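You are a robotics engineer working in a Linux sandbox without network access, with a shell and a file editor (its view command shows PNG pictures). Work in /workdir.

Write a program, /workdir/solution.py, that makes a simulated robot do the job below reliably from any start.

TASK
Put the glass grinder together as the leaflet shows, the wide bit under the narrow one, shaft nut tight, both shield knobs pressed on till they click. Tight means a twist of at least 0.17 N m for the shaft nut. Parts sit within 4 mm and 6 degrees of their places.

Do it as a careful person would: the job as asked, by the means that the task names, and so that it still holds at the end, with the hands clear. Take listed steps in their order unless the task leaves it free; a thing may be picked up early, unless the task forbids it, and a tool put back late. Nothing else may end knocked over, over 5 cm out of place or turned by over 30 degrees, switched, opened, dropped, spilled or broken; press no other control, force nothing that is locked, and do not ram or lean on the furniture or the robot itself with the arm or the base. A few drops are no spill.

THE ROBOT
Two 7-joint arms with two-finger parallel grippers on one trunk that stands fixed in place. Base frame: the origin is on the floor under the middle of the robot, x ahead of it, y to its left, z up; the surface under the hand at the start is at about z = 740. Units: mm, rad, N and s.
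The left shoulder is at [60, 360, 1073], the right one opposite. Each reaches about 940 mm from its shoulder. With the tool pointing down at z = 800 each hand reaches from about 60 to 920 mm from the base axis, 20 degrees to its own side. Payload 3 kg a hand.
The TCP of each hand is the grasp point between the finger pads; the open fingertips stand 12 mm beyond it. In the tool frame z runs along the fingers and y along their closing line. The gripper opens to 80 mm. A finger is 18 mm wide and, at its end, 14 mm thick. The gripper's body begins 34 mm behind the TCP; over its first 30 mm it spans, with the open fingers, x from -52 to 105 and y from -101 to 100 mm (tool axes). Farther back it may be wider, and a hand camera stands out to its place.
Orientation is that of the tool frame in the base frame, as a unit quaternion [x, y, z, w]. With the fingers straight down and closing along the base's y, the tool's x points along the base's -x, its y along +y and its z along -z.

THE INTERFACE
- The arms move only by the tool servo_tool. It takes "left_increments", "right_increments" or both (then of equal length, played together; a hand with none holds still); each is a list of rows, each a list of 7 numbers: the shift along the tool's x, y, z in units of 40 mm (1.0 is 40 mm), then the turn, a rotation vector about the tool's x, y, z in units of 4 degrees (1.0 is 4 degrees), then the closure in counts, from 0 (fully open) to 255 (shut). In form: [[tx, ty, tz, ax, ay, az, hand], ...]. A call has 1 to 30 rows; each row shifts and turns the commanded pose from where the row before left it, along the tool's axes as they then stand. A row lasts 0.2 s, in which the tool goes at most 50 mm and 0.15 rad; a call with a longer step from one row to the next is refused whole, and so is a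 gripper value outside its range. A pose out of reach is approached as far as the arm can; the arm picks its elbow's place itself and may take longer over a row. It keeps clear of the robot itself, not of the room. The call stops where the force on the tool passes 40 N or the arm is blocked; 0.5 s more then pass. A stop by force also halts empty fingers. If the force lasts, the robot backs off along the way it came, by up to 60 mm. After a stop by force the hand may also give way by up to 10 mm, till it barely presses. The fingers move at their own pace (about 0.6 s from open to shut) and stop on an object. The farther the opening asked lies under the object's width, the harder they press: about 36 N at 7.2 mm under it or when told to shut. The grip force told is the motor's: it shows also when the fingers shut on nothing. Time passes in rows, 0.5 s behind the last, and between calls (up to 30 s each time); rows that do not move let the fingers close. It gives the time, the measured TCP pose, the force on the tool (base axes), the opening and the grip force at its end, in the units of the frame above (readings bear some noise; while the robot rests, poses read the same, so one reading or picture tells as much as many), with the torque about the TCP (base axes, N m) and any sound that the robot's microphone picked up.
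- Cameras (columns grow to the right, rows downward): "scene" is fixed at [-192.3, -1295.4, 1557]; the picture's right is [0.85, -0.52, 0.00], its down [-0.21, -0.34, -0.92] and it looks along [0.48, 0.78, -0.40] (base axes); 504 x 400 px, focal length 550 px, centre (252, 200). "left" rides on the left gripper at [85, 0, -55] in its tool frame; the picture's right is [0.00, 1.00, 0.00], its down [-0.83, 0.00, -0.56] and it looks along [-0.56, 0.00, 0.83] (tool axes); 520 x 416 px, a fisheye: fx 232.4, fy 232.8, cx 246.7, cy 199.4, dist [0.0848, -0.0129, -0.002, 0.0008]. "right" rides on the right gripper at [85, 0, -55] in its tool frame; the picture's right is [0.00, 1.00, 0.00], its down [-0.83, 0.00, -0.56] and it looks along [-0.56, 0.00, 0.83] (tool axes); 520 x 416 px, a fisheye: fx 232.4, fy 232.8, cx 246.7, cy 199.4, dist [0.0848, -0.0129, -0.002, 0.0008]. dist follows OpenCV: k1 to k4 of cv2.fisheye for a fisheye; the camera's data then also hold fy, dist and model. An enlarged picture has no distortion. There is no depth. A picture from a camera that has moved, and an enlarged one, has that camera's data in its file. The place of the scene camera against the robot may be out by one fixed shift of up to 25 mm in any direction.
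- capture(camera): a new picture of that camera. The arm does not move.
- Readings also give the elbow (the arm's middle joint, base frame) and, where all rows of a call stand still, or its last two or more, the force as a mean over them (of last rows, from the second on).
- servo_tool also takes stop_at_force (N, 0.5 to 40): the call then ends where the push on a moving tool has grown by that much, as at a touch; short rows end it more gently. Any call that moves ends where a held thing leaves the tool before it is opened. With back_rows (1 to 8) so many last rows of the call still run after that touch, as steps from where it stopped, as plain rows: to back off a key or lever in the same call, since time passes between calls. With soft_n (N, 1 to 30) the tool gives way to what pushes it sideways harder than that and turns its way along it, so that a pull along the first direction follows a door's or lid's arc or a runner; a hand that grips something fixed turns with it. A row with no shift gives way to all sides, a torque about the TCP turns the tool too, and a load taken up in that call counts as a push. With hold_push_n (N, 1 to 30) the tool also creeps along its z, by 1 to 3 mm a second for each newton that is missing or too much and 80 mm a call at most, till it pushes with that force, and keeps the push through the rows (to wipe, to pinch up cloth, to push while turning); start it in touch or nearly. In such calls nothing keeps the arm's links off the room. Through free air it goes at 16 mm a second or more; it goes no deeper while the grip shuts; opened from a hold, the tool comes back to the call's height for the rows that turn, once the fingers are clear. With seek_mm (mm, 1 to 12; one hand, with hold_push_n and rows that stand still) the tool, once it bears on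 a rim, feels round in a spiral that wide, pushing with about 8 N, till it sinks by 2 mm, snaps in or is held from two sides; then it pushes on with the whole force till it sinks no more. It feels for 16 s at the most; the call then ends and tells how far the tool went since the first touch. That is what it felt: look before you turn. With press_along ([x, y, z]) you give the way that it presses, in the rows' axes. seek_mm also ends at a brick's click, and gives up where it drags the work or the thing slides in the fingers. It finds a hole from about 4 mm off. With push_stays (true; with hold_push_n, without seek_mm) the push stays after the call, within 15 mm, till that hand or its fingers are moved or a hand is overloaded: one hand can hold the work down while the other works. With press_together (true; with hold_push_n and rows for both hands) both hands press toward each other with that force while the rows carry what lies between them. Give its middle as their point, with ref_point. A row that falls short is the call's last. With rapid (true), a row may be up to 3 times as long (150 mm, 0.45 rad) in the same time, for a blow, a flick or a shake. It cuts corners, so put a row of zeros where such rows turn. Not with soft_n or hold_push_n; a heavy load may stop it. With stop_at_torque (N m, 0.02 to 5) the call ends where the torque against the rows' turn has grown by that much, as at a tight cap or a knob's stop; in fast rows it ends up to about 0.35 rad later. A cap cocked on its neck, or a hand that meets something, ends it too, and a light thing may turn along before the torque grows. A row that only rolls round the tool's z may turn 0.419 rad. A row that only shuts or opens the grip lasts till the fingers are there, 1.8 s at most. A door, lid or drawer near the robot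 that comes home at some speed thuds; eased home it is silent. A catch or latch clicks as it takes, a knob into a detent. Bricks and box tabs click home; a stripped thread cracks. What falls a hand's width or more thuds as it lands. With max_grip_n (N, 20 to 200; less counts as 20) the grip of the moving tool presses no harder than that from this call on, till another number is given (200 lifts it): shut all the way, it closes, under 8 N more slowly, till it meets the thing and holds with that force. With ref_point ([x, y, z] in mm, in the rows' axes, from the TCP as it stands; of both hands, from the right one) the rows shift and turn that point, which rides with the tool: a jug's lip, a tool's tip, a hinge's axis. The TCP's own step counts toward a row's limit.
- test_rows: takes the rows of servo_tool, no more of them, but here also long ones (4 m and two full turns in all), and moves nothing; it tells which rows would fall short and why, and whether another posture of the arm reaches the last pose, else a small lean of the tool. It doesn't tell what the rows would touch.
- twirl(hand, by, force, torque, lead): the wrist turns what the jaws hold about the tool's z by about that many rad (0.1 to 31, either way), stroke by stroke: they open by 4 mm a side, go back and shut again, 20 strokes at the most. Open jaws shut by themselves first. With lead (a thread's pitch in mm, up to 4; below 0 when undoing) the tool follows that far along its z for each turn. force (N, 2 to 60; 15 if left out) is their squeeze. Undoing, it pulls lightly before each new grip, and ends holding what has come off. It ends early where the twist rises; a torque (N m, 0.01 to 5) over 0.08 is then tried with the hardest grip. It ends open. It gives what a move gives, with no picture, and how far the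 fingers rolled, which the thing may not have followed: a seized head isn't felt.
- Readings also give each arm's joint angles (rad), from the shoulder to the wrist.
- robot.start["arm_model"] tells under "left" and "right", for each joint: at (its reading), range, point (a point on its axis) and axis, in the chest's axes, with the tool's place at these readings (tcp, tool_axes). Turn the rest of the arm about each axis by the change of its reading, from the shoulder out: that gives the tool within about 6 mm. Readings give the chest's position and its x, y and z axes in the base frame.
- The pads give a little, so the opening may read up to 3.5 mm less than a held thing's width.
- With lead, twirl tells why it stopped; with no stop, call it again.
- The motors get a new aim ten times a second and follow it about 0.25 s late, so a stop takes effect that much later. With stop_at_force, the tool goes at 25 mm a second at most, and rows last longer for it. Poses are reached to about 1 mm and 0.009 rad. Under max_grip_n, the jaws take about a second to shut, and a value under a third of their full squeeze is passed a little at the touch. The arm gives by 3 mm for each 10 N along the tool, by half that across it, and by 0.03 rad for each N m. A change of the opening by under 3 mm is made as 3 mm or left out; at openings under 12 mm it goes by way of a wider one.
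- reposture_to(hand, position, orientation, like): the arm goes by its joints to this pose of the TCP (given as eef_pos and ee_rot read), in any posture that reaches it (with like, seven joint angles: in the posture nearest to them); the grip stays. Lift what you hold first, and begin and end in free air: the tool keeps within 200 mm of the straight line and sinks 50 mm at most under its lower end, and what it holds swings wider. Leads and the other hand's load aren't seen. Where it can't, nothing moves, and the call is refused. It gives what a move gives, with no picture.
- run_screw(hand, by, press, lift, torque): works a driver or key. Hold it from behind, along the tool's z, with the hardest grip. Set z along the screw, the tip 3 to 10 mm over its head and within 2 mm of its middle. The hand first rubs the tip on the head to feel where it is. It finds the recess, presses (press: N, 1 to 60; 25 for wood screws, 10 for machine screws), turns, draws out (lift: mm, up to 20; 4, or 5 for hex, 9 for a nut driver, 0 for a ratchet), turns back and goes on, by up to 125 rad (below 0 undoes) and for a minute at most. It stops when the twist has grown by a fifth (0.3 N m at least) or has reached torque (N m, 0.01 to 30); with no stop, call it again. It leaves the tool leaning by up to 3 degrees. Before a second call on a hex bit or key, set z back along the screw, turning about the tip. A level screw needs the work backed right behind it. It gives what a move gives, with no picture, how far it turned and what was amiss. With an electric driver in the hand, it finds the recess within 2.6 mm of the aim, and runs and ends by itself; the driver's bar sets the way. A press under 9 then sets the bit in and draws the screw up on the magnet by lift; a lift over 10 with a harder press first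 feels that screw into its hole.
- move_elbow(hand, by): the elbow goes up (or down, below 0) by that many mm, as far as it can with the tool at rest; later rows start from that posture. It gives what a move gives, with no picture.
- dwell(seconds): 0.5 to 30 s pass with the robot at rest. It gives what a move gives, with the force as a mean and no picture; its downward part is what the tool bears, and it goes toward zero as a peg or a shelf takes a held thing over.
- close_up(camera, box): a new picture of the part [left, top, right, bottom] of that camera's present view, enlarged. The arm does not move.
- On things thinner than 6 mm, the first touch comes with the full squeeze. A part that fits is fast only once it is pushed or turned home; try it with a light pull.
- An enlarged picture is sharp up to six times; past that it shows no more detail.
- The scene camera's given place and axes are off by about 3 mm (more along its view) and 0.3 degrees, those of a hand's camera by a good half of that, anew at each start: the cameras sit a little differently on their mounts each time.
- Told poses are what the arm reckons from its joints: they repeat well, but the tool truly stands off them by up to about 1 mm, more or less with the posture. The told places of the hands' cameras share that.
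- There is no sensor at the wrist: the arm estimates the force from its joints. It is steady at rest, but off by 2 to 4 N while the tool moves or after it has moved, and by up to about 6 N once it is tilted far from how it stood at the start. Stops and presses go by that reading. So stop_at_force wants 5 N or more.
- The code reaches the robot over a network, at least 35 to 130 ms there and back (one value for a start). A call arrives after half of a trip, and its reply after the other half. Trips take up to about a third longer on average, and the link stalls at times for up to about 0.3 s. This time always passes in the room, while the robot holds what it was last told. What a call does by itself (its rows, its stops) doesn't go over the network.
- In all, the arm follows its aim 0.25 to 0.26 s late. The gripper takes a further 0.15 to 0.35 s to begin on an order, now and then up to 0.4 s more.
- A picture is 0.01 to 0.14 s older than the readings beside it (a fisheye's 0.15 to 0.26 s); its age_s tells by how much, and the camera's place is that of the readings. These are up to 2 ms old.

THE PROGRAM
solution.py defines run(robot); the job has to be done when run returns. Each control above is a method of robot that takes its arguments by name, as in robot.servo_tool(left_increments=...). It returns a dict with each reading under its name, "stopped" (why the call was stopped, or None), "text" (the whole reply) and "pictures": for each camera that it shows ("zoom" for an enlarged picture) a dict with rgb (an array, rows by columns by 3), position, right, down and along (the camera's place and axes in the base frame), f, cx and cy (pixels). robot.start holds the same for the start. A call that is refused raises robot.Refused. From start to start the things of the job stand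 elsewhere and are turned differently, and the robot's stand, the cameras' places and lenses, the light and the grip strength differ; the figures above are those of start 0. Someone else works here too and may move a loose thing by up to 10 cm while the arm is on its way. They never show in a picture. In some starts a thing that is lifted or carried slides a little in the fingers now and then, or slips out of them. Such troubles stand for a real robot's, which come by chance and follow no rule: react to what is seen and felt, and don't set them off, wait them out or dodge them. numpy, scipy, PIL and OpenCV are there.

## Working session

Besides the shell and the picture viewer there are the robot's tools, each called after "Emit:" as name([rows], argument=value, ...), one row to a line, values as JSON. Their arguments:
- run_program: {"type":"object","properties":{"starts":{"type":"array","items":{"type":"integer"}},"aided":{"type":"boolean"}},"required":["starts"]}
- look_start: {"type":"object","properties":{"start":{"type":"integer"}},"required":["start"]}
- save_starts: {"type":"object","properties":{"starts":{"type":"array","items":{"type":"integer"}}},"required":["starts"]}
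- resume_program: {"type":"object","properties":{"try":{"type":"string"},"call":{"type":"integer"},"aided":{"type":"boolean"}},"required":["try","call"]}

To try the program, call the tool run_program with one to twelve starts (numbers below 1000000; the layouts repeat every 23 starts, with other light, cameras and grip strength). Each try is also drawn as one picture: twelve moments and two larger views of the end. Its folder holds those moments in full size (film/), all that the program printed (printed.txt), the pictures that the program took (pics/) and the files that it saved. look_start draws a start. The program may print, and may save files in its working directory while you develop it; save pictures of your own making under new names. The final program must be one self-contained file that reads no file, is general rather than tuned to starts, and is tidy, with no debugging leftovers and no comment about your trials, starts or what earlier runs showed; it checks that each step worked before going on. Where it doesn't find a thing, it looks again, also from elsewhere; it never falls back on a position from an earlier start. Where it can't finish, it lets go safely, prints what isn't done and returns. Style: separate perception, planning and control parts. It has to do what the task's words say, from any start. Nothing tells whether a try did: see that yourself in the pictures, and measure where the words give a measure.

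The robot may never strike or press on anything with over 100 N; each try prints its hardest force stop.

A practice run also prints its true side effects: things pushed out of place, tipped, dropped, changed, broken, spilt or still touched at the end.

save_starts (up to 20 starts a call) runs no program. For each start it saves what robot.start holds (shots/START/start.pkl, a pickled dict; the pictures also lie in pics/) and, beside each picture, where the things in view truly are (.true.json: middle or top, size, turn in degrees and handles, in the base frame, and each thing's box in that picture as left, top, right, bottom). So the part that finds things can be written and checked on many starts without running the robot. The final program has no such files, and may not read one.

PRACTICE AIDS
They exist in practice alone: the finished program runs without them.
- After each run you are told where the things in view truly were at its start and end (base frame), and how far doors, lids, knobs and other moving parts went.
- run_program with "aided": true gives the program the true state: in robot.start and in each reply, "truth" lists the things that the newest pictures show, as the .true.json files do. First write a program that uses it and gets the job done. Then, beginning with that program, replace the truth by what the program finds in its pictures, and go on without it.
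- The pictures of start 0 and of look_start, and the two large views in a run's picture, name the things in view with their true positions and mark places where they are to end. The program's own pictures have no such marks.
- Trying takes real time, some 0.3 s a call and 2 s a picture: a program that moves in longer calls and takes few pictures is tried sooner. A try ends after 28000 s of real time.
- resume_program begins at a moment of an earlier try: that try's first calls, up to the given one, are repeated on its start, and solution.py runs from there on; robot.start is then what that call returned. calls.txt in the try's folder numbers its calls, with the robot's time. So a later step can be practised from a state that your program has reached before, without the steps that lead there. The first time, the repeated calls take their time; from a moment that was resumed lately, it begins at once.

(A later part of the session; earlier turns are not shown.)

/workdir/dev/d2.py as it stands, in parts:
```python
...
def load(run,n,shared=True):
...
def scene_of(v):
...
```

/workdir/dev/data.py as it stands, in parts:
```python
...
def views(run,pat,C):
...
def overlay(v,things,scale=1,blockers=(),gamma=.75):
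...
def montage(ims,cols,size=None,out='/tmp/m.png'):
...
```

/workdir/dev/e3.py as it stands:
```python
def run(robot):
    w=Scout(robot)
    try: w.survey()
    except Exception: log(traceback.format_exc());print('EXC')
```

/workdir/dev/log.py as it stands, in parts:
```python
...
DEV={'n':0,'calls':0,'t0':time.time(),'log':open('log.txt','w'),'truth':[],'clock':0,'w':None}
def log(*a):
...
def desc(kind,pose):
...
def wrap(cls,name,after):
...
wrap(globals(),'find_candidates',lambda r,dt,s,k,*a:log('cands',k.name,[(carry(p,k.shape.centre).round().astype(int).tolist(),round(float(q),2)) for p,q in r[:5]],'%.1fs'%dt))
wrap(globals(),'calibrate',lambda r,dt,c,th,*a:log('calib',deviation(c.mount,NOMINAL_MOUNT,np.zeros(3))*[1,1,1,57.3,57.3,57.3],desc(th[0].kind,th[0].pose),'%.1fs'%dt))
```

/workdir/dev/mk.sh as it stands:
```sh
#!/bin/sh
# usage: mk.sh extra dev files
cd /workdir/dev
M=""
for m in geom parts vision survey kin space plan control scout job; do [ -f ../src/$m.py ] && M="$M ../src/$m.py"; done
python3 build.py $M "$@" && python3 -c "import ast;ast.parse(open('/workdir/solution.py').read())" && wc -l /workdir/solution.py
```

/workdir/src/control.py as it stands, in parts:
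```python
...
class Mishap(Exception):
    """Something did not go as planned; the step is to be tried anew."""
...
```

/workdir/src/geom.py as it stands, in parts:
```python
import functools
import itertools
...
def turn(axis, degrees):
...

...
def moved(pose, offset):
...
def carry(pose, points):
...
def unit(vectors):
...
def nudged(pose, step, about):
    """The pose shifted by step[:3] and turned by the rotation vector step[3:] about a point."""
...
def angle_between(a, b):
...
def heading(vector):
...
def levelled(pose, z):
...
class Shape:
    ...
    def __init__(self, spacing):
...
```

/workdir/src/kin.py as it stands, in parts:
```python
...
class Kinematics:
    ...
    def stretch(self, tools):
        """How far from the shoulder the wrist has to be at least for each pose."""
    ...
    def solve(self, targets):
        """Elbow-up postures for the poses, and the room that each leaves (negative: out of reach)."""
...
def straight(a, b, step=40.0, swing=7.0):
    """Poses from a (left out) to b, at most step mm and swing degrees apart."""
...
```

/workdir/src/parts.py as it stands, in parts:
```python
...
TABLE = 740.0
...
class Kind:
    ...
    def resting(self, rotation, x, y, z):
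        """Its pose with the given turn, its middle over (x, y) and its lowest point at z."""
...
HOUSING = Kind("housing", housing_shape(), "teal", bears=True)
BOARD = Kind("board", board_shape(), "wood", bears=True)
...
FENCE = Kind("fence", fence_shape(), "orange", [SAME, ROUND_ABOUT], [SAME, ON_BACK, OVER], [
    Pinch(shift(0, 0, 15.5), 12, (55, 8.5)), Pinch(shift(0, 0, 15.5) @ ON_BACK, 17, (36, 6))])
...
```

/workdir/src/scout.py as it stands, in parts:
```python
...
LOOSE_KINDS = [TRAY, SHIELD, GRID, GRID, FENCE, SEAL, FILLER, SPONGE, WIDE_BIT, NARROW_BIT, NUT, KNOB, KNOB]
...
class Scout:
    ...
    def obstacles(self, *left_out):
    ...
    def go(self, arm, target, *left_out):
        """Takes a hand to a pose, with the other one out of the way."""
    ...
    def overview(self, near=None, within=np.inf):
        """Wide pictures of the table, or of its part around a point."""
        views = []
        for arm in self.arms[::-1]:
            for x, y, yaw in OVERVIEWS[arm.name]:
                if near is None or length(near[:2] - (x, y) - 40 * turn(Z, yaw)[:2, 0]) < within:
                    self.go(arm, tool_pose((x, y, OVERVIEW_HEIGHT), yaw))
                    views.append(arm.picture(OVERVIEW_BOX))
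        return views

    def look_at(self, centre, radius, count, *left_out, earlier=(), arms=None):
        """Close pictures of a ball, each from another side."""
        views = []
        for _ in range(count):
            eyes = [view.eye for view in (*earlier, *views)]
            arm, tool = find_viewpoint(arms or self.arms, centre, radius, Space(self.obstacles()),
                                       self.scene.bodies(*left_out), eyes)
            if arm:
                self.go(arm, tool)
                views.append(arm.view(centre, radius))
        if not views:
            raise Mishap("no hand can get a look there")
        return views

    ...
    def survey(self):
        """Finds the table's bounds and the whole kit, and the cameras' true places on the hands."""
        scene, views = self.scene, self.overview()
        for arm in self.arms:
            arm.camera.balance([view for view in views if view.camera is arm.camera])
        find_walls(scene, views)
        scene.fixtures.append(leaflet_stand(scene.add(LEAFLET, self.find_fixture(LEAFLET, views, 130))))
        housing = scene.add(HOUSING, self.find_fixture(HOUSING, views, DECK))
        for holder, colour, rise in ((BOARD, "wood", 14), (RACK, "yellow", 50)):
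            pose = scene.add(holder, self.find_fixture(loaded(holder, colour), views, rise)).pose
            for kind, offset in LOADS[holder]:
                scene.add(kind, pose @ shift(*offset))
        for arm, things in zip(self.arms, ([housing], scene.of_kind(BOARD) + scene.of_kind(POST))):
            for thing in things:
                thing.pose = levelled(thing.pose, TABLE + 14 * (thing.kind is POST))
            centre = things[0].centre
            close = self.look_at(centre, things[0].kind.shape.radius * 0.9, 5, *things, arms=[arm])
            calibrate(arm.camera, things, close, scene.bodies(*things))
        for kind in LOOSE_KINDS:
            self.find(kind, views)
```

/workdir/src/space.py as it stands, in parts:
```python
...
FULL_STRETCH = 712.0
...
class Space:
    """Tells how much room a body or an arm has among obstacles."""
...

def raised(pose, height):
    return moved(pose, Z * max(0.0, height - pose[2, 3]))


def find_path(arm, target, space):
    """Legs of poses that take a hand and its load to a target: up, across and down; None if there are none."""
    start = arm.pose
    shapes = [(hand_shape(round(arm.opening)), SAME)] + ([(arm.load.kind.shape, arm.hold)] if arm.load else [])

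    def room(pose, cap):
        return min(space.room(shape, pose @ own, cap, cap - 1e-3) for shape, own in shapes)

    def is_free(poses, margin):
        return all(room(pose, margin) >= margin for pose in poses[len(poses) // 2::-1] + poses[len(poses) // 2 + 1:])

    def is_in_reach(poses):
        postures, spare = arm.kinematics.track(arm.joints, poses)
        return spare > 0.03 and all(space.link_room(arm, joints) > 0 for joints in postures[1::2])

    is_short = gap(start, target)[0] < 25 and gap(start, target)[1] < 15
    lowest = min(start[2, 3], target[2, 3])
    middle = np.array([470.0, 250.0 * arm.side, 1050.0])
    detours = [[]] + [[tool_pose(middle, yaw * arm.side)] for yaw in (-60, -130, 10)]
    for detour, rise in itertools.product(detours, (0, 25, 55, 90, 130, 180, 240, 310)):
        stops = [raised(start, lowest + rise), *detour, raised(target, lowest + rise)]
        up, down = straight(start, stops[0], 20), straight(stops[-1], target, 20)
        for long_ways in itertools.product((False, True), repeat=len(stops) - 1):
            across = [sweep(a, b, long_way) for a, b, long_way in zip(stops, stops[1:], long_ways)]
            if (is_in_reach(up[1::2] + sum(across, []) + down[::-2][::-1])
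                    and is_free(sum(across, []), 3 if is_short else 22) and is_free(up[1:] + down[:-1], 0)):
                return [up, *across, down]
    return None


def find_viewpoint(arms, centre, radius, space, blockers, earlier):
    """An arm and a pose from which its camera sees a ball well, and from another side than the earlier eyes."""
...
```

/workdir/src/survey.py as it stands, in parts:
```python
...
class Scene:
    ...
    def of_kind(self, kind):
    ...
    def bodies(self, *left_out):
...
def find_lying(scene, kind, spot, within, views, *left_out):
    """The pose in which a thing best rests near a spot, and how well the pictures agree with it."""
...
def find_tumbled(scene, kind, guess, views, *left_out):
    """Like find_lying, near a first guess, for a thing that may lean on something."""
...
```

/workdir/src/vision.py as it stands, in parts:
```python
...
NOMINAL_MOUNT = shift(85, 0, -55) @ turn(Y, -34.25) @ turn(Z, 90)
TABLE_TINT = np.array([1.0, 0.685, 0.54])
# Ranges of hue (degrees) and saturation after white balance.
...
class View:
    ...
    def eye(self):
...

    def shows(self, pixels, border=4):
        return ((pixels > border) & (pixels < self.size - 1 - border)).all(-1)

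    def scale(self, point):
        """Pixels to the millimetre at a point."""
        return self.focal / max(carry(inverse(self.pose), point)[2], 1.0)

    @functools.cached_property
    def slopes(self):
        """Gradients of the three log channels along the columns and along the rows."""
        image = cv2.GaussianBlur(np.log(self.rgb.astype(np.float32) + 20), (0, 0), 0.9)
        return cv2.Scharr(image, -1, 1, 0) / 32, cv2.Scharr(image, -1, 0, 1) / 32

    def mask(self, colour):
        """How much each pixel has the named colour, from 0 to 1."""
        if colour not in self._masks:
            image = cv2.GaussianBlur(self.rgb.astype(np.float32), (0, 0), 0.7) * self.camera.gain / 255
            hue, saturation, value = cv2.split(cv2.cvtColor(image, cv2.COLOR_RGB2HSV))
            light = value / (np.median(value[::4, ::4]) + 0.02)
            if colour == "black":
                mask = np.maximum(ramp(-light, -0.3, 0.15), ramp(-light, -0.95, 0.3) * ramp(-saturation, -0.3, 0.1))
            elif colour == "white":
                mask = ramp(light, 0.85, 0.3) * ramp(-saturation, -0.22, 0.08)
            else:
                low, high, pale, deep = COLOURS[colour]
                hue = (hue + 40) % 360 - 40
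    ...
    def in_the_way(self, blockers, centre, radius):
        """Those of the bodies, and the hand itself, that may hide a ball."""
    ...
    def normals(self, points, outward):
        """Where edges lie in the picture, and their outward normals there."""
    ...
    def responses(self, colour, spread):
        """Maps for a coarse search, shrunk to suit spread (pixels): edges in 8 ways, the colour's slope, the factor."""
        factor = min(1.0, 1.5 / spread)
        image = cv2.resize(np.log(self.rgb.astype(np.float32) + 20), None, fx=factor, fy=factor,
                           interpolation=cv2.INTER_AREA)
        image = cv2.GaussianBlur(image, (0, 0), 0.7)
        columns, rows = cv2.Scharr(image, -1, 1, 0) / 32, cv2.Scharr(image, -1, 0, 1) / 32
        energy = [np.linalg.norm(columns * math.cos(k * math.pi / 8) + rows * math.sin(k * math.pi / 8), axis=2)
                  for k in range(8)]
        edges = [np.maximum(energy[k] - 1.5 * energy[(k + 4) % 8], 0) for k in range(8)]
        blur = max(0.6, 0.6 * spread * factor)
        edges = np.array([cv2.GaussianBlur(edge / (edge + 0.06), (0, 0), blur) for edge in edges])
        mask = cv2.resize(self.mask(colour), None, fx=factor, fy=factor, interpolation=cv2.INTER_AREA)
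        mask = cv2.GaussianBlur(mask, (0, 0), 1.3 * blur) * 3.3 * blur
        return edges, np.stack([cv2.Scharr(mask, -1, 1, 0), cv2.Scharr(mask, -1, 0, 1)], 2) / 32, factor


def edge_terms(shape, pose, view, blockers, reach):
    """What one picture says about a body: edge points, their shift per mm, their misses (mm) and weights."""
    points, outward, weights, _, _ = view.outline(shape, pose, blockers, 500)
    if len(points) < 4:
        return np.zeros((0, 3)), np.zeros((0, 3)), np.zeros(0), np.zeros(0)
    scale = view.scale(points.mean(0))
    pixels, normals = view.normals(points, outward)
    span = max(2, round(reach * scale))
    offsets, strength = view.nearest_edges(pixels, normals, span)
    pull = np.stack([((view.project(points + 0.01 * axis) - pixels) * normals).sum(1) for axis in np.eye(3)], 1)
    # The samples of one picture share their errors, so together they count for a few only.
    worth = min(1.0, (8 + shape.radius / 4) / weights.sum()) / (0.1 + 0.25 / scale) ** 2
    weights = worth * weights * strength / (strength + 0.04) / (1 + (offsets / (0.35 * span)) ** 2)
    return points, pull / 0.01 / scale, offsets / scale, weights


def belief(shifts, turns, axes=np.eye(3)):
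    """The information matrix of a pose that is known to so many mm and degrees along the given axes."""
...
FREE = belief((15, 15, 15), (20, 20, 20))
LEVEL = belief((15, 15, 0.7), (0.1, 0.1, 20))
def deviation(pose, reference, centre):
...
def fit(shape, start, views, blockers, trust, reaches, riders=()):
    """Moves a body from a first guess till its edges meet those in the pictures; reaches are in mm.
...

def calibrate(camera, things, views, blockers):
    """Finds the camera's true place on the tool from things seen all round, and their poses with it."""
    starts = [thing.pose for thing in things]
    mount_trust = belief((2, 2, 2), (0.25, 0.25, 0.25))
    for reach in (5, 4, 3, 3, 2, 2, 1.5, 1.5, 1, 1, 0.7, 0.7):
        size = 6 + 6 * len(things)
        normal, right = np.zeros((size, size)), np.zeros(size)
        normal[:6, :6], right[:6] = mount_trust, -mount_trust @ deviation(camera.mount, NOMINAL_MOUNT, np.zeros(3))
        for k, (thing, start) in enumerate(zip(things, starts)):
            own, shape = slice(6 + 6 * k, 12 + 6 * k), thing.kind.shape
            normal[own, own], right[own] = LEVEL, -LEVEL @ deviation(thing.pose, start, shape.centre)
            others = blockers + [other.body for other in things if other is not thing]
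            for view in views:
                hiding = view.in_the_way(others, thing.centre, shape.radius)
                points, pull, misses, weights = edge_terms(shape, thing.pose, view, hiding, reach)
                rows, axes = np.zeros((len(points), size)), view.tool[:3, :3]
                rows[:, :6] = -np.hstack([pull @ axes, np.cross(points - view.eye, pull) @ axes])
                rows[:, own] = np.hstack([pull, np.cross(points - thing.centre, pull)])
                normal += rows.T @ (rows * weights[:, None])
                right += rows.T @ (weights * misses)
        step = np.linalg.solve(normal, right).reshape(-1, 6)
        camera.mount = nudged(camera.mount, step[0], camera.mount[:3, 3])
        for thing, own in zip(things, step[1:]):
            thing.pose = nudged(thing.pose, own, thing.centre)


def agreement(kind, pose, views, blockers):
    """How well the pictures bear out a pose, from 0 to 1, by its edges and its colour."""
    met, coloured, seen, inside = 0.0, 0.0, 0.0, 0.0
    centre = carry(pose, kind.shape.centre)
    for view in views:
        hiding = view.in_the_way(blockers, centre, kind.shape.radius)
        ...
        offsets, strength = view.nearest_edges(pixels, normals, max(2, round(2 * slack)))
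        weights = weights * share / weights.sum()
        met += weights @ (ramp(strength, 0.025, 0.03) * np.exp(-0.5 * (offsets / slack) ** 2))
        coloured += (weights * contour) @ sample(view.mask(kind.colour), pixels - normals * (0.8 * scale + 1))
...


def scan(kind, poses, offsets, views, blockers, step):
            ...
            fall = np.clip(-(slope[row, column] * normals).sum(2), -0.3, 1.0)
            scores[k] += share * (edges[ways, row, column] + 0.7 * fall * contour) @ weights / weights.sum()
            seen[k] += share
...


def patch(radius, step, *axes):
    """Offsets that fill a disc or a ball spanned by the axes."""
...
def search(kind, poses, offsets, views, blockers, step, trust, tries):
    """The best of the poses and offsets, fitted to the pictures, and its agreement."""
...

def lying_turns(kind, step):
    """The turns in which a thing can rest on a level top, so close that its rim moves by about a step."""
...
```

View /tmp/m.png

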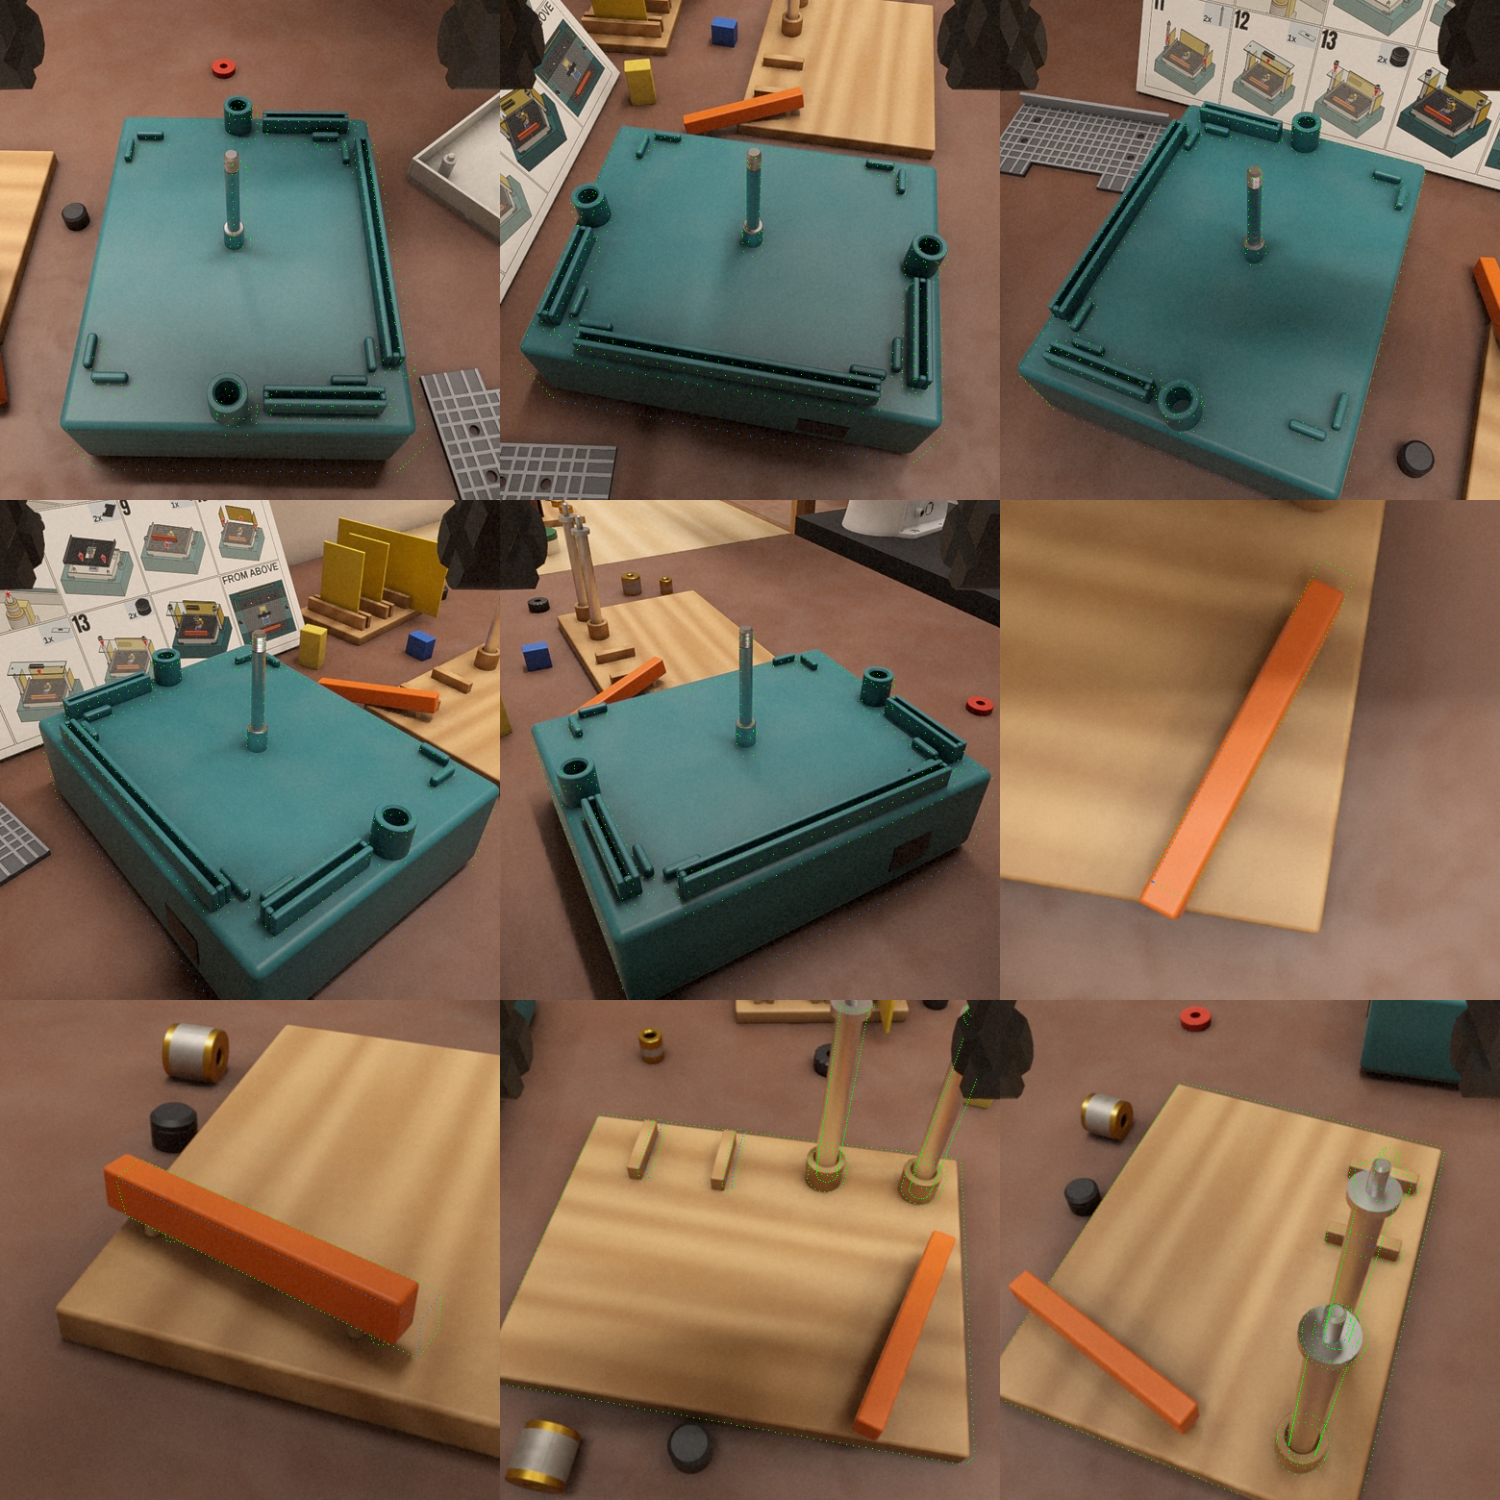

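```bash
cd /workdir; python3 - <<'E'
s=open('src/vision.py').read()
s=s.replace('''def edge_terms(''','''def balanced(weights, normals):
    """Weights that sum to 1, in which the few edges that run across the rest count for more."""
    spread = normals.T @ (normals * weights[:, None]) / weights.sum() + 0.08 * np.eye(2)
    weights = weights * (normals @ np.linalg.inv(spread) * normals).sum(1)
    return weights / weights.sum()


def edge_terms(''')
s=s.replace('''        weights = weights * share / weights.sum()
''','''        weights = share * balanced(weights, normals)
''')
s=s.replace('''(edges[ways, row, column] + 0.7 * fall * contour) @ weights / weights.sum()''','''(edges[ways, row, column] + 0.7 * fall * contour) @ balanced(weights, normals)''')
a=s.index('def calibrate(');b=s.index('def agreement(')
s=s[:a]+s[b:]
s=s.replace('''def lying_turns(''','''def calibrate(camera, thing, views, blockers):
    """Finds the camera's true place on the tool from a thing seen all round, and the thing's pose with it."""
    shape, start = thing.kind.shape, thing.pose
    trust = np.zeros((12, 12))
    trust[:6, :6], trust[6:, 6:] = belief((2, 2, 2), (0.25, 0.25, 0.25)), LEVEL
    guesses = [start @ turn(Z, yaw) for yaw in (-1.2, 0, 1.2)]
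    loose = belief((3, 3, 2), (0.4, 0.4, 1))
    seen = [search(thing.kind, guesses, patch(12, 1.2, X, Y), [view], blockers, 1.2, loose, 3)[0] for view in views]
    for reach in (1.2, 1.5, 1.2, 1.0, 0.8, 0.7):
        normal = trust.copy()
        right = -trust @ np.hstack([deviation(camera.mount, NOMINAL_MOUNT, 0 * Z), deviation(thing.pose, start, shape.centre)])
        for view, pose in zip(views, seen):
            hiding = view.in_the_way(blockers, thing.centre, shape.radius)
            points, pull, misses, weights = edge_terms(shape, pose, view, hiding, reach)
            axes = view.tool[:3, :3]
            rows = np.hstack([-pull @ axes, -np.cross(points - view.eye, pull) @ axes,
                              pull, np.cross(points - thing.centre, pull)])
            normal += rows.T @ (rows * weights[:, None])
            right += rows.T @ (weights * (misses + rows[:, 6:] @ deviation(pose, thing.pose, shape.centre)))
        step = np.linalg.solve(normal, right)
        camera.mount = nudged(camera.mount, step[:6], camera.mount[:3, 3])
        thing.pose = nudged(thing.pose, step[6:], thing.centre)
        seen = [thing.pose] * len(views)


def lying_turns(''')
open('src/vision.py','w').write(s)

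s=open('src/scout.py').read()
a=s.index('        for arm, things in zip(self.arms');b=s.index('        for kind in LOOSE_KINDS')
s=s[:a]+'''        for arm, thing in zip(self.arms, (housing, *scene.of_kind(BOARD))):
            thing.pose = levelled(thing.pose, TABLE)
            thing.views = self.look_at(thing.centre, 0.9 * thing.kind.shape.radius, 5, thing, arms=[arm])
            calibrate(arm.camera, thing, thing.views, scene.bodies(thing))
'''+s[b:]
a=s.index('        views = []\n        for _ in range(count)');b=s.index('        if not views:')
s=s[:a]+'''        views, eyes = [], [view.eye for view in earlier]
        for _ in range(count + 2):
            arm, tool = find_viewpoint(arms or self.arms, centre, radius, Space(self.obstacles()),
                                       self.scene.bodies(*left_out), eyes)
            if arm is None or len(views) == count:
                break
            eyes.append(carry(tool, arm.camera.mount[:3, 3]))
            with contextlib.suppress(Mishap):
                self.go(arm, tool)
                views.append(arm.view(centre, radius))
'''+s[b:]
s=s.replace('''        for _ in range(count + 2):
            arm, tool''','''        while len(views) < count and len(eyes) < len(earlier) + count + 2:
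            arm, tool''').replace('if arm is None or len(views) == count:','if arm is None:')
open('src/scout.py','w').write(s)
s=open('src/geom.py').read()
s=s.replace('import functools','import contextlib\nimport functools')
open('src/geom.py','w').write(s)

s=open('src/space.py').read()
a=s.index('def raised(');b=s.index('def find_path(')
s=s[:a]+'''def climb(arm, pose, height):
    """Poses from a given one up to a height; they draw toward the shoulder where they would leave the reach."""
    most = max(FULL_STRETCH - 12, arm.kinematics.stretch(pose))
    inward = unit((arm.kinematics.shoulder - pose[:3, 3]) * (1, 1, 0))
    poses = [pose]
    for above in straight(pose, moved(pose, Z * (height - pose[2, 3])), 20) if height > pose[2, 3] + 1 else ():
        poses.append(moved(above, inward * max(0.0, 1.1 * (arm.kinematics.stretch(above) - most))))
    return poses


'''+s[b:]
s=s.replace('''        stops = [raised(start, lowest + rise), *detour, raised(target, lowest + rise)]
        up, down = straight(start, stops[0], 20), straight(stops[-1], target, 20)
''','''        up, down = climb(arm, start, lowest + rise), climb(arm, target, lowest + rise)[::-1]
        stops, up, down = [up[-1], *detour, down[0]], up[1:], down[1:]
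''')
s=s.replace('''            if (is_in_reach(up[1::2] + sum(across, []) + down[::-2][::-1])
                    and is_free(sum(across, []), 3 if is_short else 22) and is_free(up[1:] + down[:-1], 0)):
                return [up, *across, down]''','''            if (is_free(sum(across, []), 3 if is_short else 22) and is_free(up[1:] + down[:-1], 0)
                    and is_in_reach(up[1::2] + sum(across, []) + down[::-2][::-1])):
                return [leg for leg in (up, *across, down) if leg]''')
open('src/space.py','w').write(s)

s=open('dev/log.py').read()
s=s.replace("desc(th[0].kind,th[0].pose)","desc(th.kind,th.pose)")
s+='''
def dump_state(w,name,**k):
    pickle.dump(dict(things=[(t.kind.name,t.pose) for t in w.scene.things],high=w.scene.high,mounts=[a.camera.mount for a in w.arms],
      readings={a:b for a,b in w.link.readings.items() if a not in ('pictures','truth')},loads=[(w.scene.things.index(a.load),a.hold) if a.load else None for a in w.arms],**k),open(name,'wb'))
def _fp(r,dt,arm,target,space):
    if r is None:
        n='nopath%d.pkl'%DEV['calls'];dump_state(DEV['w'],n,arm=arm.name,target=target);log('NO PATH',n,arm.name,target[:3,3],'%.1fs'%dt)
    elif dt>3: log('slow path %.1f'%dt)
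wrap(globals(),'find_path',_fp)
_mi=Mishap.__init__
def mi(self,*a): Exception.__init__(self,*a);log('MISHAP',*a)
Mishap.__init__=mi
'''
open('dev/log.py','w').write(s)
E
cd dev; cat > t11.py <<'E'
from d2 import *
import time
for run in ('011_start0','011_start5'):
    V=[load(run,n) for n in range(18,23)];th=V[0].things[1];t=time.time()
    calibrate(V[0].camera,th,V,[x.body for x in V[0].things if x is not th])
    print(deviation(V[0].camera.mount,NOMINAL_MOUNT,0*Z)*[1,1,1,57.3,57.3,57.3],th.centre,heading(th.pose[:3,0]),agreement(HOUSING,th.pose,V,[]),time.time()-t)
V=[load('011_start5',n) for n in (36,37)];sc=scene_of(V[0])
p,s=find_lying(sc,FENCE,np.array([490,-279,767.]),10,V);print(carry(p,FENCE.shape.centre),heading(p[:3,0]),angle_between(p[:3,2],Z),s)
p=fit(FENCE.shape,FENCE.resting(turn(Z,153),490,-279,754),V,sc.bodies(),FREE,[2,1,1,.7]);print(carry(p,FENCE.shape.centre),heading(p[:3,0]),angle_between(p[:3,2],Z),agreement(FENCE,p,V,sc.bodies()))
t=time.time();p,s=find_tumbled(sc,FENCE,p,V);print(carry(p,FENCE.shape.centre),heading(p[:3,0]),angle_between(p[:3,2],Z),s,time.time()-t)
E
python3 t11.py
```

```text
[ 2.78 -0.73 -0.43  0.21  0.23  0.16] [666.03 189.88 815.13] -0.9700257846624657 0.6634189674247208 0.8831093311309814
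[-1.37  1.17  0.83  0.06  0.26 -0.03] [694.96  83.35 815.03] 87.80003547092927 0.6784872746351301 0.8454737663269043
[ 490.63 -277.92  765.52] 152.82683878469246 10.554038706867626 0.742978085493089
[ 490.43 -278.17  765.66] 152.41589863873222 6.926691345849457 0.7254044937152915
[ 491.58 -275.74  752.29] 152.30518596348156 10.164940712994934 0.6949777579208407 3.031534433364868
```

```bash
cd /workdir/dev; cat >> t11.py <<'E'
p1=FENCE.resting(turn(Z,152.7),490.3,-278.7,754);p1=fit(FENCE.shape,p1,V,sc.bodies(),LEVEL,[2,1,1,.7]);print(carry(p1,FENCE.shape.centre),agreement(FENCE,p1,V,sc.bodies()))
print([v.eye for v in V],[v.side for v in V])
montage([overlay(v,[(FENCE.shape,q)],1.5) for q in (p1,p) for v in V],2)
E
python3 t11.py | tail -2
```

```text
[ 490.19 -279.06  765.59] 0.7310802100394765
[array([ 437.39, -279.02, 1008.75]), array([ 524.41, -471.75,  919.37])] ['right', 'right']
```

View /tmp/m.png

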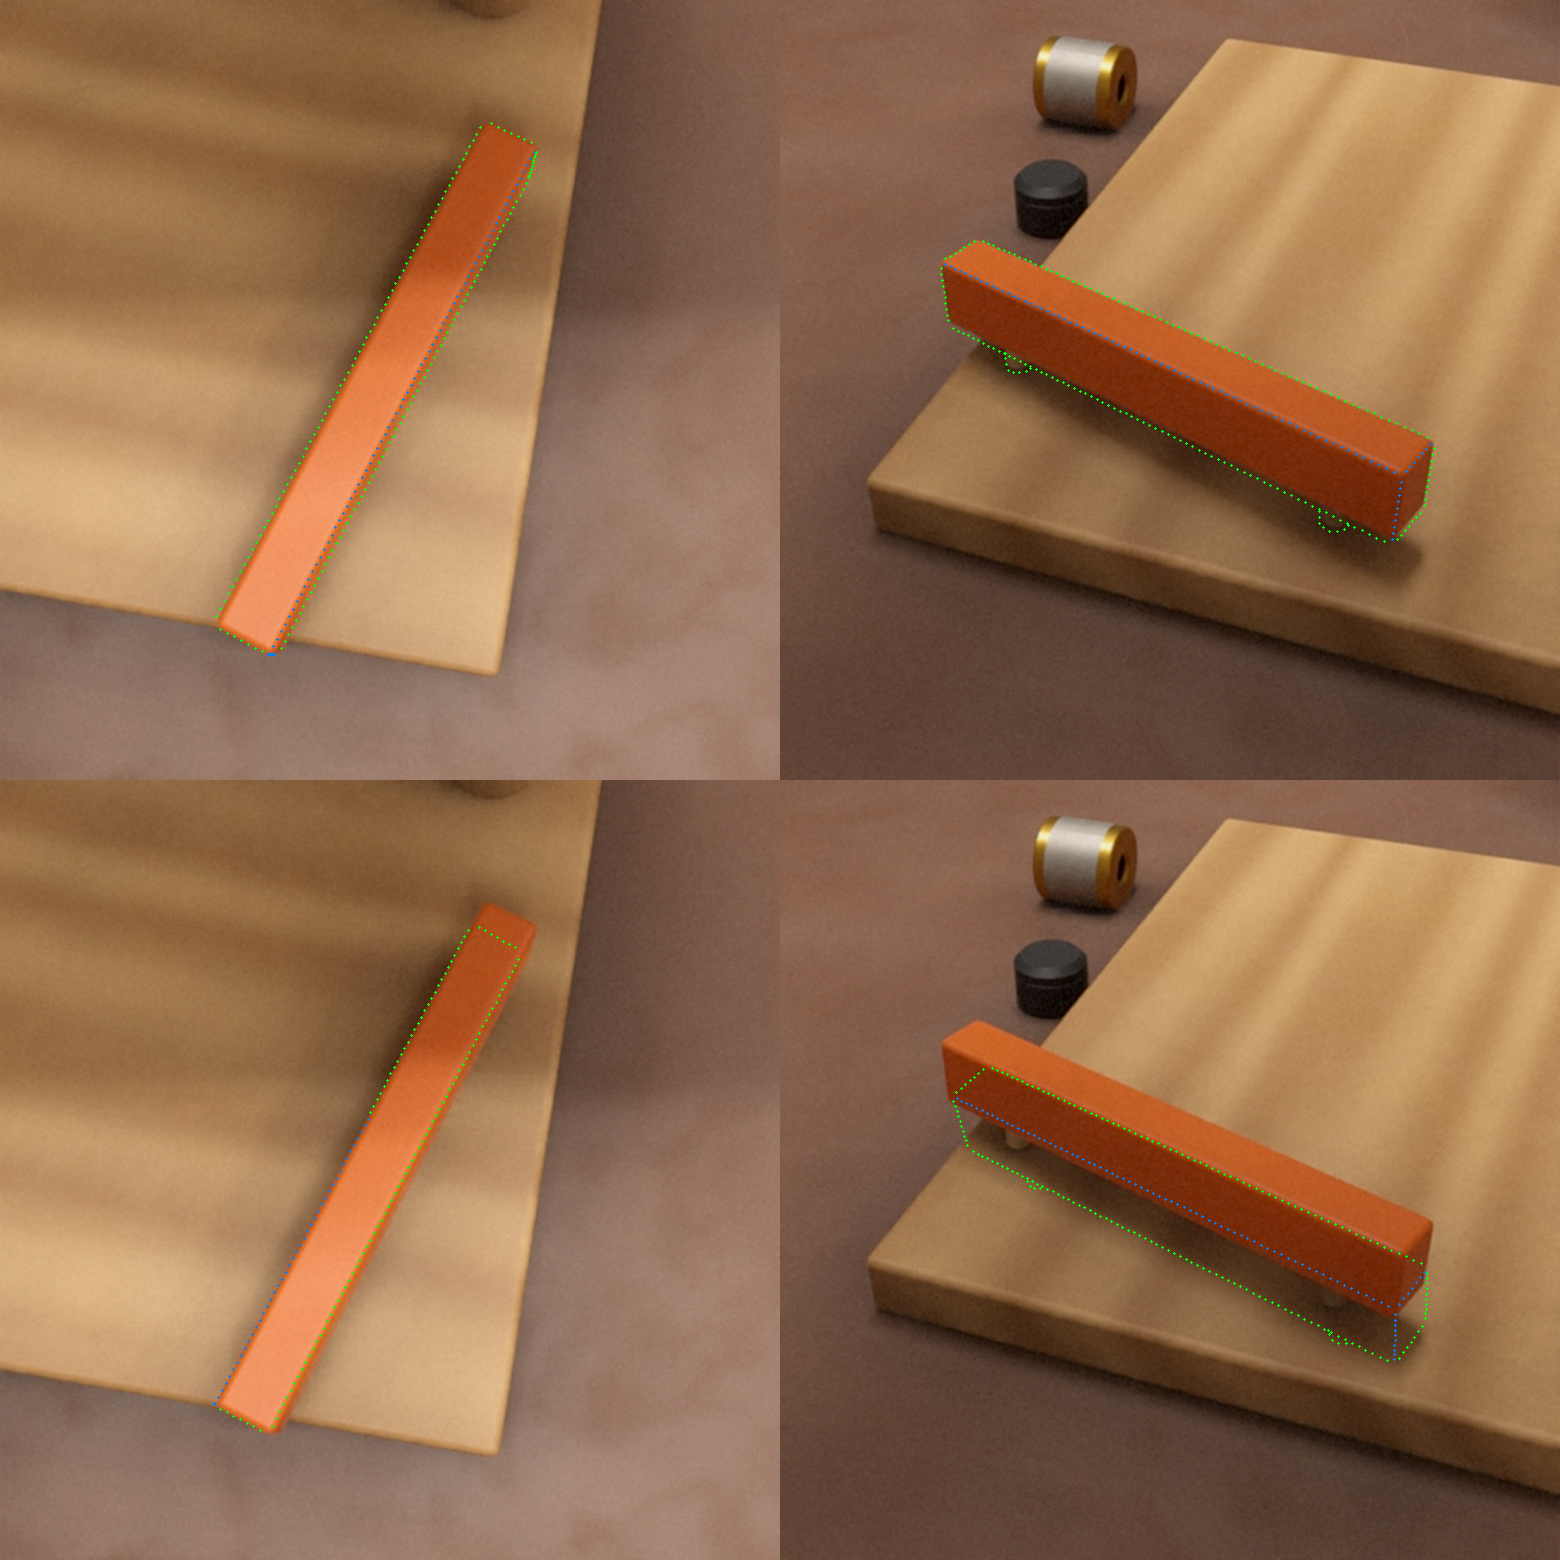

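```bash
cd /workdir; python3 - <<'E'
s=open('src/vision.py').read()
s=s.replace('''    @functools.cached_property
    def slopes(self):
        """Gradients of the three log channels along the columns and along the rows."""
        image = cv2.GaussianBlur(np.log(self.rgb.astype(np.float32) + 20), (0, 0), 0.9)
''','''    @functools.cached_property
    def tones(self):
        """The picture in log channels, with brightness played down against colour."""
        image = np.log(self.rgb.astype(np.float32) + 20)
        return image - SHADE * image.mean(2, keepdims=True)

    @functools.cached_property
    def slopes(self):
        """Gradients of the tones along the columns and along the rows."""
        image = cv2.GaussianBlur(self.tones, (0, 0), 0.9)
''')
s=s.replace('''        image = cv2.resize(np.log(self.rgb.astype(np.float32) + 20), None, fx=factor, fy=factor,
                           interpolation=cv2.INTER_AREA)
''','''        image = cv2.resize(self.tones, None, fx=factor, fy=factor, interpolation=cv2.INTER_AREA)
''')
s=s.replace('TABLE_TINT =','SHADE = 0.0\nTABLE_TINT =')
open('src/vision.py','w').write(s)
E
dev/mk.sh log.py e3.py
```

```text
1869 /workdir/solution.py
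```

Emit:
run_program(starts=[0,1,2,3,7,8,13,15], aided=true)

```text
start 0: the simulator could not run this start; take another

start 1: the simulator could not run this start; take another

start 2: the program ran to its end; ended at 632 s after 229 calls; force stops 0; side effects: none; picture: runs/012_start2/film.png
truly, at the start (base frame, mm): grinder housing middle [649.0, 250.0, 815.0], turned -91.0 degrees; water tray middle [533.0, 495.0, 755.0], turned -26.0 degrees; work grid middle [717.0, 532.0, 748.0], turned 6.0 degrees; work grid middle [897.0, 616.0, 748.0], turned 120.0 degrees; shaft seal middle [800.0, 170.0, 744.0], turned -42.0 degrees; wide grinding bit middle [486.0, 219.0, 752.0], turned 160.0 degrees; narrow grinding bit middle [591.0, 96.0, 748.0], turned 4.0 degrees; wick sponge middle [486.0, -147.0, 761.0], turned 61.0 degrees; filler block middle [729.0, -166.0, 752.0], turned -36.0 degrees; straight fence middle [733.0, -209.0, 752.0], turned 179.0 degrees; wide splash guard middle [897.0, -128.0, 794.0], turned -4.0 degrees; narrow splash guard middle [903.0, -38.0, 794.0], turned -4.0 degrees; shield post middle [675.0, -80.0, 818.0], turned -90.0 degrees; narrow splash guard middle [900.0, -83.0, 794.0], turned -4.0 degrees; shield post middle [675.0, -135.0, 818.0], turned -90.0 degrees; eye shield middle [659.0, 722.0, 750.0], turned -29.0 degrees
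truly, at the end (base frame, mm): grinder housing middle [649.0, 250.0, 815.0], turned -91.0 degrees; water tray middle [533.0, 495.0, 755.0], turned -26.0 degrees; work grid middle [717.0, 532.0, 748.0], turned 6.0 degrees; work grid middle [897.0, 616.0, 748.0], turned 120.0 degrees; shaft seal middle [800.0, 170.0, 744.0], turned -42.0 degrees; wide grinding bit middle [486.0, 219.0, 752.0], turned 160.0 degrees; narrow grinding bit middle [591.0, 96.0, 748.0], turned 4.0 degrees; wick sponge middle [486.0, -147.0, 761.0], turned 61.0 degrees; filler block middle [729.0, -166.0, 752.0], turned -36.0 degrees; straight fence middle [733.0, -209.0, 752.0], turned 179.0 degrees; wide splash guard middle [897.0, -128.0, 794.0], turned -4.0 degrees; narrow splash guard middle [903.0, -38.0, 794.0], turned -4.0 degrees; shield post middle [675.0, -80.0, 818.0], turned -90.0 degrees; narrow splash guard middle [900.0, -83.0, 794.0], turned -4.0 degrees; shield post middle [675.0, -135.0, 818.0], turned -90.0 degrees; eye shield middle [659.0, 722.0, 750.0], turned -29.0 degrees

start 3: the program ran to its end; ended at 611 s after 205 calls; force stops 0; side effects: none; picture: runs/012_start3/film.png
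truly, at the start (base frame, mm): grinder housing middle [650.0, 253.0, 815.0], turned 15.0 degrees; water tray middle [606.0, 491.0, 755.0], turned -94.0 degrees; work grid middle [760.0, 515.0, 748.0], turned 0.0 degrees; work grid middle [906.0, 526.0, 748.0], turned -99.0 degrees; shaft seal middle [461.0, 313.0, 744.0], turned -72.0 degrees; wide grinding bit middle [540.0, 16.0, 766.0], turned -156.0 degrees; narrow grinding bit middle [724.0, 84.0, 748.0], turned 120.0 degrees; wick sponge middle [774.0, 43.0, 761.0], turned -129.0 degrees; filler block middle [587.0, 91.0, 748.0], turned -17.0 degrees; straight fence middle [552.0, -113.0, 766.0], turned -87.0 degrees; wide splash guard middle [921.0, -128.0, 794.0], turned 26.0 degrees; narrow splash guard middle [882.0, -47.0, 794.0], turned 26.0 degrees; shield post middle [675.0, -80.0, 818.0], turned -90.0 degrees; narrow splash guard middle [902.0, -87.0, 794.0], turned 26.0 degrees; shield post middle [675.0, -135.0, 818.0], turned -90.0 degrees; eye shield middle [572.0, 700.0, 750.0], turned 6.0 degrees
truly, at the end (base frame, mm): grinder housing middle [650.0, 253.0, 815.0], turned 15.0 degrees; water tray middle [606.0, 491.0, 755.0], turned -94.0 degrees; work grid middle [760.0, 515.0, 748.0], turned 0.0 degrees; work grid middle [906.0, 526.0, 748.0], turned -99.0 degrees; shaft seal middle [461.0, 313.0, 744.0], turned -72.0 degrees; wide grinding bit middle [540.0, 16.0, 766.0], turned -156.0 degrees; narrow grinding bit middle [724.0, 84.0, 748.0], turned 120.0 degrees; wick sponge middle [774.0, 43.0, 761.0], turned -129.0 degrees; filler block middle [587.0, 91.0, 748.0], turned -17.0 degrees; straight fence middle [552.0, -113.0, 766.0], turned -87.0 degrees; wide splash guard middle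 [921.0, -128.0, 794.0], turned 26.0 degrees; narrow splash guard middle [882.0, -47.0, 794.0], turned 26.0 degrees; shield post middle [675.0, -80.0, 818.0], turned -90.0 degrees; narrow splash guard middle [902.0, -87.0, 794.0], turned 26.0 degrees; shield post middle [675.0, -135.0, 818.0], turned -90.0 degrees; eye shield middle [572.0, 700.0, 750.0], turned 6.0 degrees

start 7: the simulator could not run this start; take another

start 8: the simulator could not run this start; take another

start 13: the simulator could not run this start; take another

start 15: the simulator could not run this start; take another
```

```bash
cd /workdir; ls -d runs/012*; for d in runs/012*; do echo $d $(ls $d | wc -l); done; free -m; df -h /workdir | tail -1; du -sh runs; ps aux --sort=-rss | head -5 | cut -c1-150; cat /sys/fs/cgroup/memory.events 2>/dev/null; cat /sys/fs/cgroup/memory.peak /sys/fs/cgroup/memory.max 2>/dev/null; grep -v cands runs/012_start2/log.txt | cut -c1-170
```

```text
runs/012_start0
runs/012_start1
runs/012_start13
runs/012_start15
runs/012_start2
runs/012_start3
runs/012_start7
runs/012_start8
runs/012_start0 46
runs/012_start1 34
runs/012_start13 34
runs/012_start15 45
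runs/012_start2 79
runs/012_start3 81
runs/012_start7 44
runs/012_start8 42
               total        used        free      shared  buff/cache   available
Mem:            3984         294        3771          13          84        3689
Swap:              0           0           0
/dev/vda        252G  2.7G   79G   4% /
1.3G	runs
USER       PID %CPU %MEM    VSZ   RSS TTY      STAT START   TIME COMMAND
root         1  0.3  0.3  65164 13408 ?        S<Ll 17:01   0:33 /process_api --firecracker-init --addr 0.0.0.0:2024 --max-ws-buffer-size 32768 --bloc
agent      882  0.0  0.1   7112  4204 ?        R    19:52   0:00 ps aux --sort=-rss
agent      849  0.0  0.0   6140  3384 ?        S    19:52   0:00 bash /dev/fd/3
[23 c72 t118] calib [ 2.39 -0.02  1.06  0.16  0.01  0.03] housing [649. 250. 814.] yaw -91.3 tilt 0.3 err [-0. -0. -1.] tr(yaw -91.0 tilt 0) 1.0s
[28 c89 t157] calib [-2.19 -1.56  0.4   0.17  0.02  0.04] board [615.  -44.2 754.3] yaw 0.1 tilt 0.1  1.0s
[31 c100 t182] examine water tray [533.2 495.  754.4] yaw 153.7 tilt 0.4 err [ 0.2 -0.  -0.6] tr(yaw -26.0 tilt 0) score 0.53 [28, 29, 30] 13.3s
[33 c106 t207] examine eye shield [658.8 720.9 749.7] yaw 151.1 tilt 0.6 err [-0.2 -1.1 -0.3] tr(yaw -29.0 tilt 0) score 0.71 [31, 32] 0.6s
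[35 c112 t216] examine work grid [895.7 615.8 749.1] yaw 120.5 tilt 0.6 err [-1.3 -0.2  1.1] tr(yaw 120.0 tilt 0) score 0.72 [33, 34] 0.7s
[37 c118 t253] examine work grid [716.4 532.5 747.7] yaw 6.5 tilt 0.4 err [-0.6  0.5 -0.3] tr(yaw 6.0 tilt 0) score 0.64 [35, 36] 0.7s
[39 c125 t296] examine fence [ 733.2 -208.3  753.6] yaw -0.8 tilt 3.0 err [0.2 0.7 1.6] tr(yaw 179.0 tilt 0) score 0.75 [37, 38] 0.7s
[42 c137 t387] examine shaft seal [799.7 169.7 741.8] yaw 54.9 tilt 1.9 err [-0.3 -0.3 -2.2] tr(yaw -42.0 tilt 0) score 0.65 [39, 40, 41] 58.8s
[44 c144 t406] examine filler block [ 729.4 -165.   752.7] yaw 143.8 tilt 0.1 err [0.4 1.  0.7] tr(yaw -36.0 tilt 0) score 0.90 [42, 43] 0.5s
[46 c150 t427] examine wick sponge [ 486.3 -146.2  761.3] yaw 61.0 tilt 0.2 err [0.3 0.8 0.3] tr(yaw 61.0 tilt 0) score 0.87 [44, 45] 0.5s
[48 c156 t444] examine wide bit [485.8 219.7 752.7] yaw 45.1 tilt 0.4 err [-0.2  0.7  0.7] tr(yaw 160.0 tilt 0) score 0.69 [46, 47] 0.4s
[51 c166 t474] examine narrow bit [ 853.7 -137.5  745.9] yaw -3.5 tilt 91.9 err [ 262.7 -233.5   -2.1] tr(yaw 4.0 tilt 90) score 0.52 [48, 49, 50] 2.8s
[54 c175 t492] examine narrow bit [ 939.  -143.3  745.7] yaw 4.6 tilt 93.8 err [ 348.  -239.3   -2.3] tr(yaw 4.0 tilt 90) score 0.46 [51, 52, 53] 2.3s
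[57 c185 t512] examine narrow bit [891.4 -25.  750.4] yaw 4.6 tilt 41.3 err [ 300.4 -121.     2.4] tr(yaw 4.0 tilt 90) score 0.41 [54, 55, 56] 2.2s
[60 c197 t544] examine narrow bit [869.3 -81.9 754.7] yaw 94.9 tilt 98.4 err [ 278.3 -177.9    6.7] tr(yaw 4.0 tilt 90) score 0.37 [57, 58, 59] 2.3s
[62 c203 t562] examine shaft nut [392.8 107.8 745.9] yaw 24.4 tilt 0.5  score 0.69 [60, 61] 0.4s
[64 c209 t582] examine shield knob [719.1  42.9 748.1] yaw 53.2 tilt 1.0  score 0.75 [62, 63] 0.5s
[66 c216 t605] examine shield knob [959.  611.7 749.1] yaw 30.3 tilt 86.2  score 0.22 [64, 65] 0.5s
[68 c222 t614] examine shield knob [925.8 668.9 756.3] yaw 135.9 tilt 87.3  score 0.21 [66, 67] 0.4s
[70 c229 t632] examine shield knob [655.9   9.8 762. ] yaw 36.5 tilt 0.6  score 0.76 [68, 69] 0.5s
[70 c229 t632] survey done cpu 232 real 1554
```

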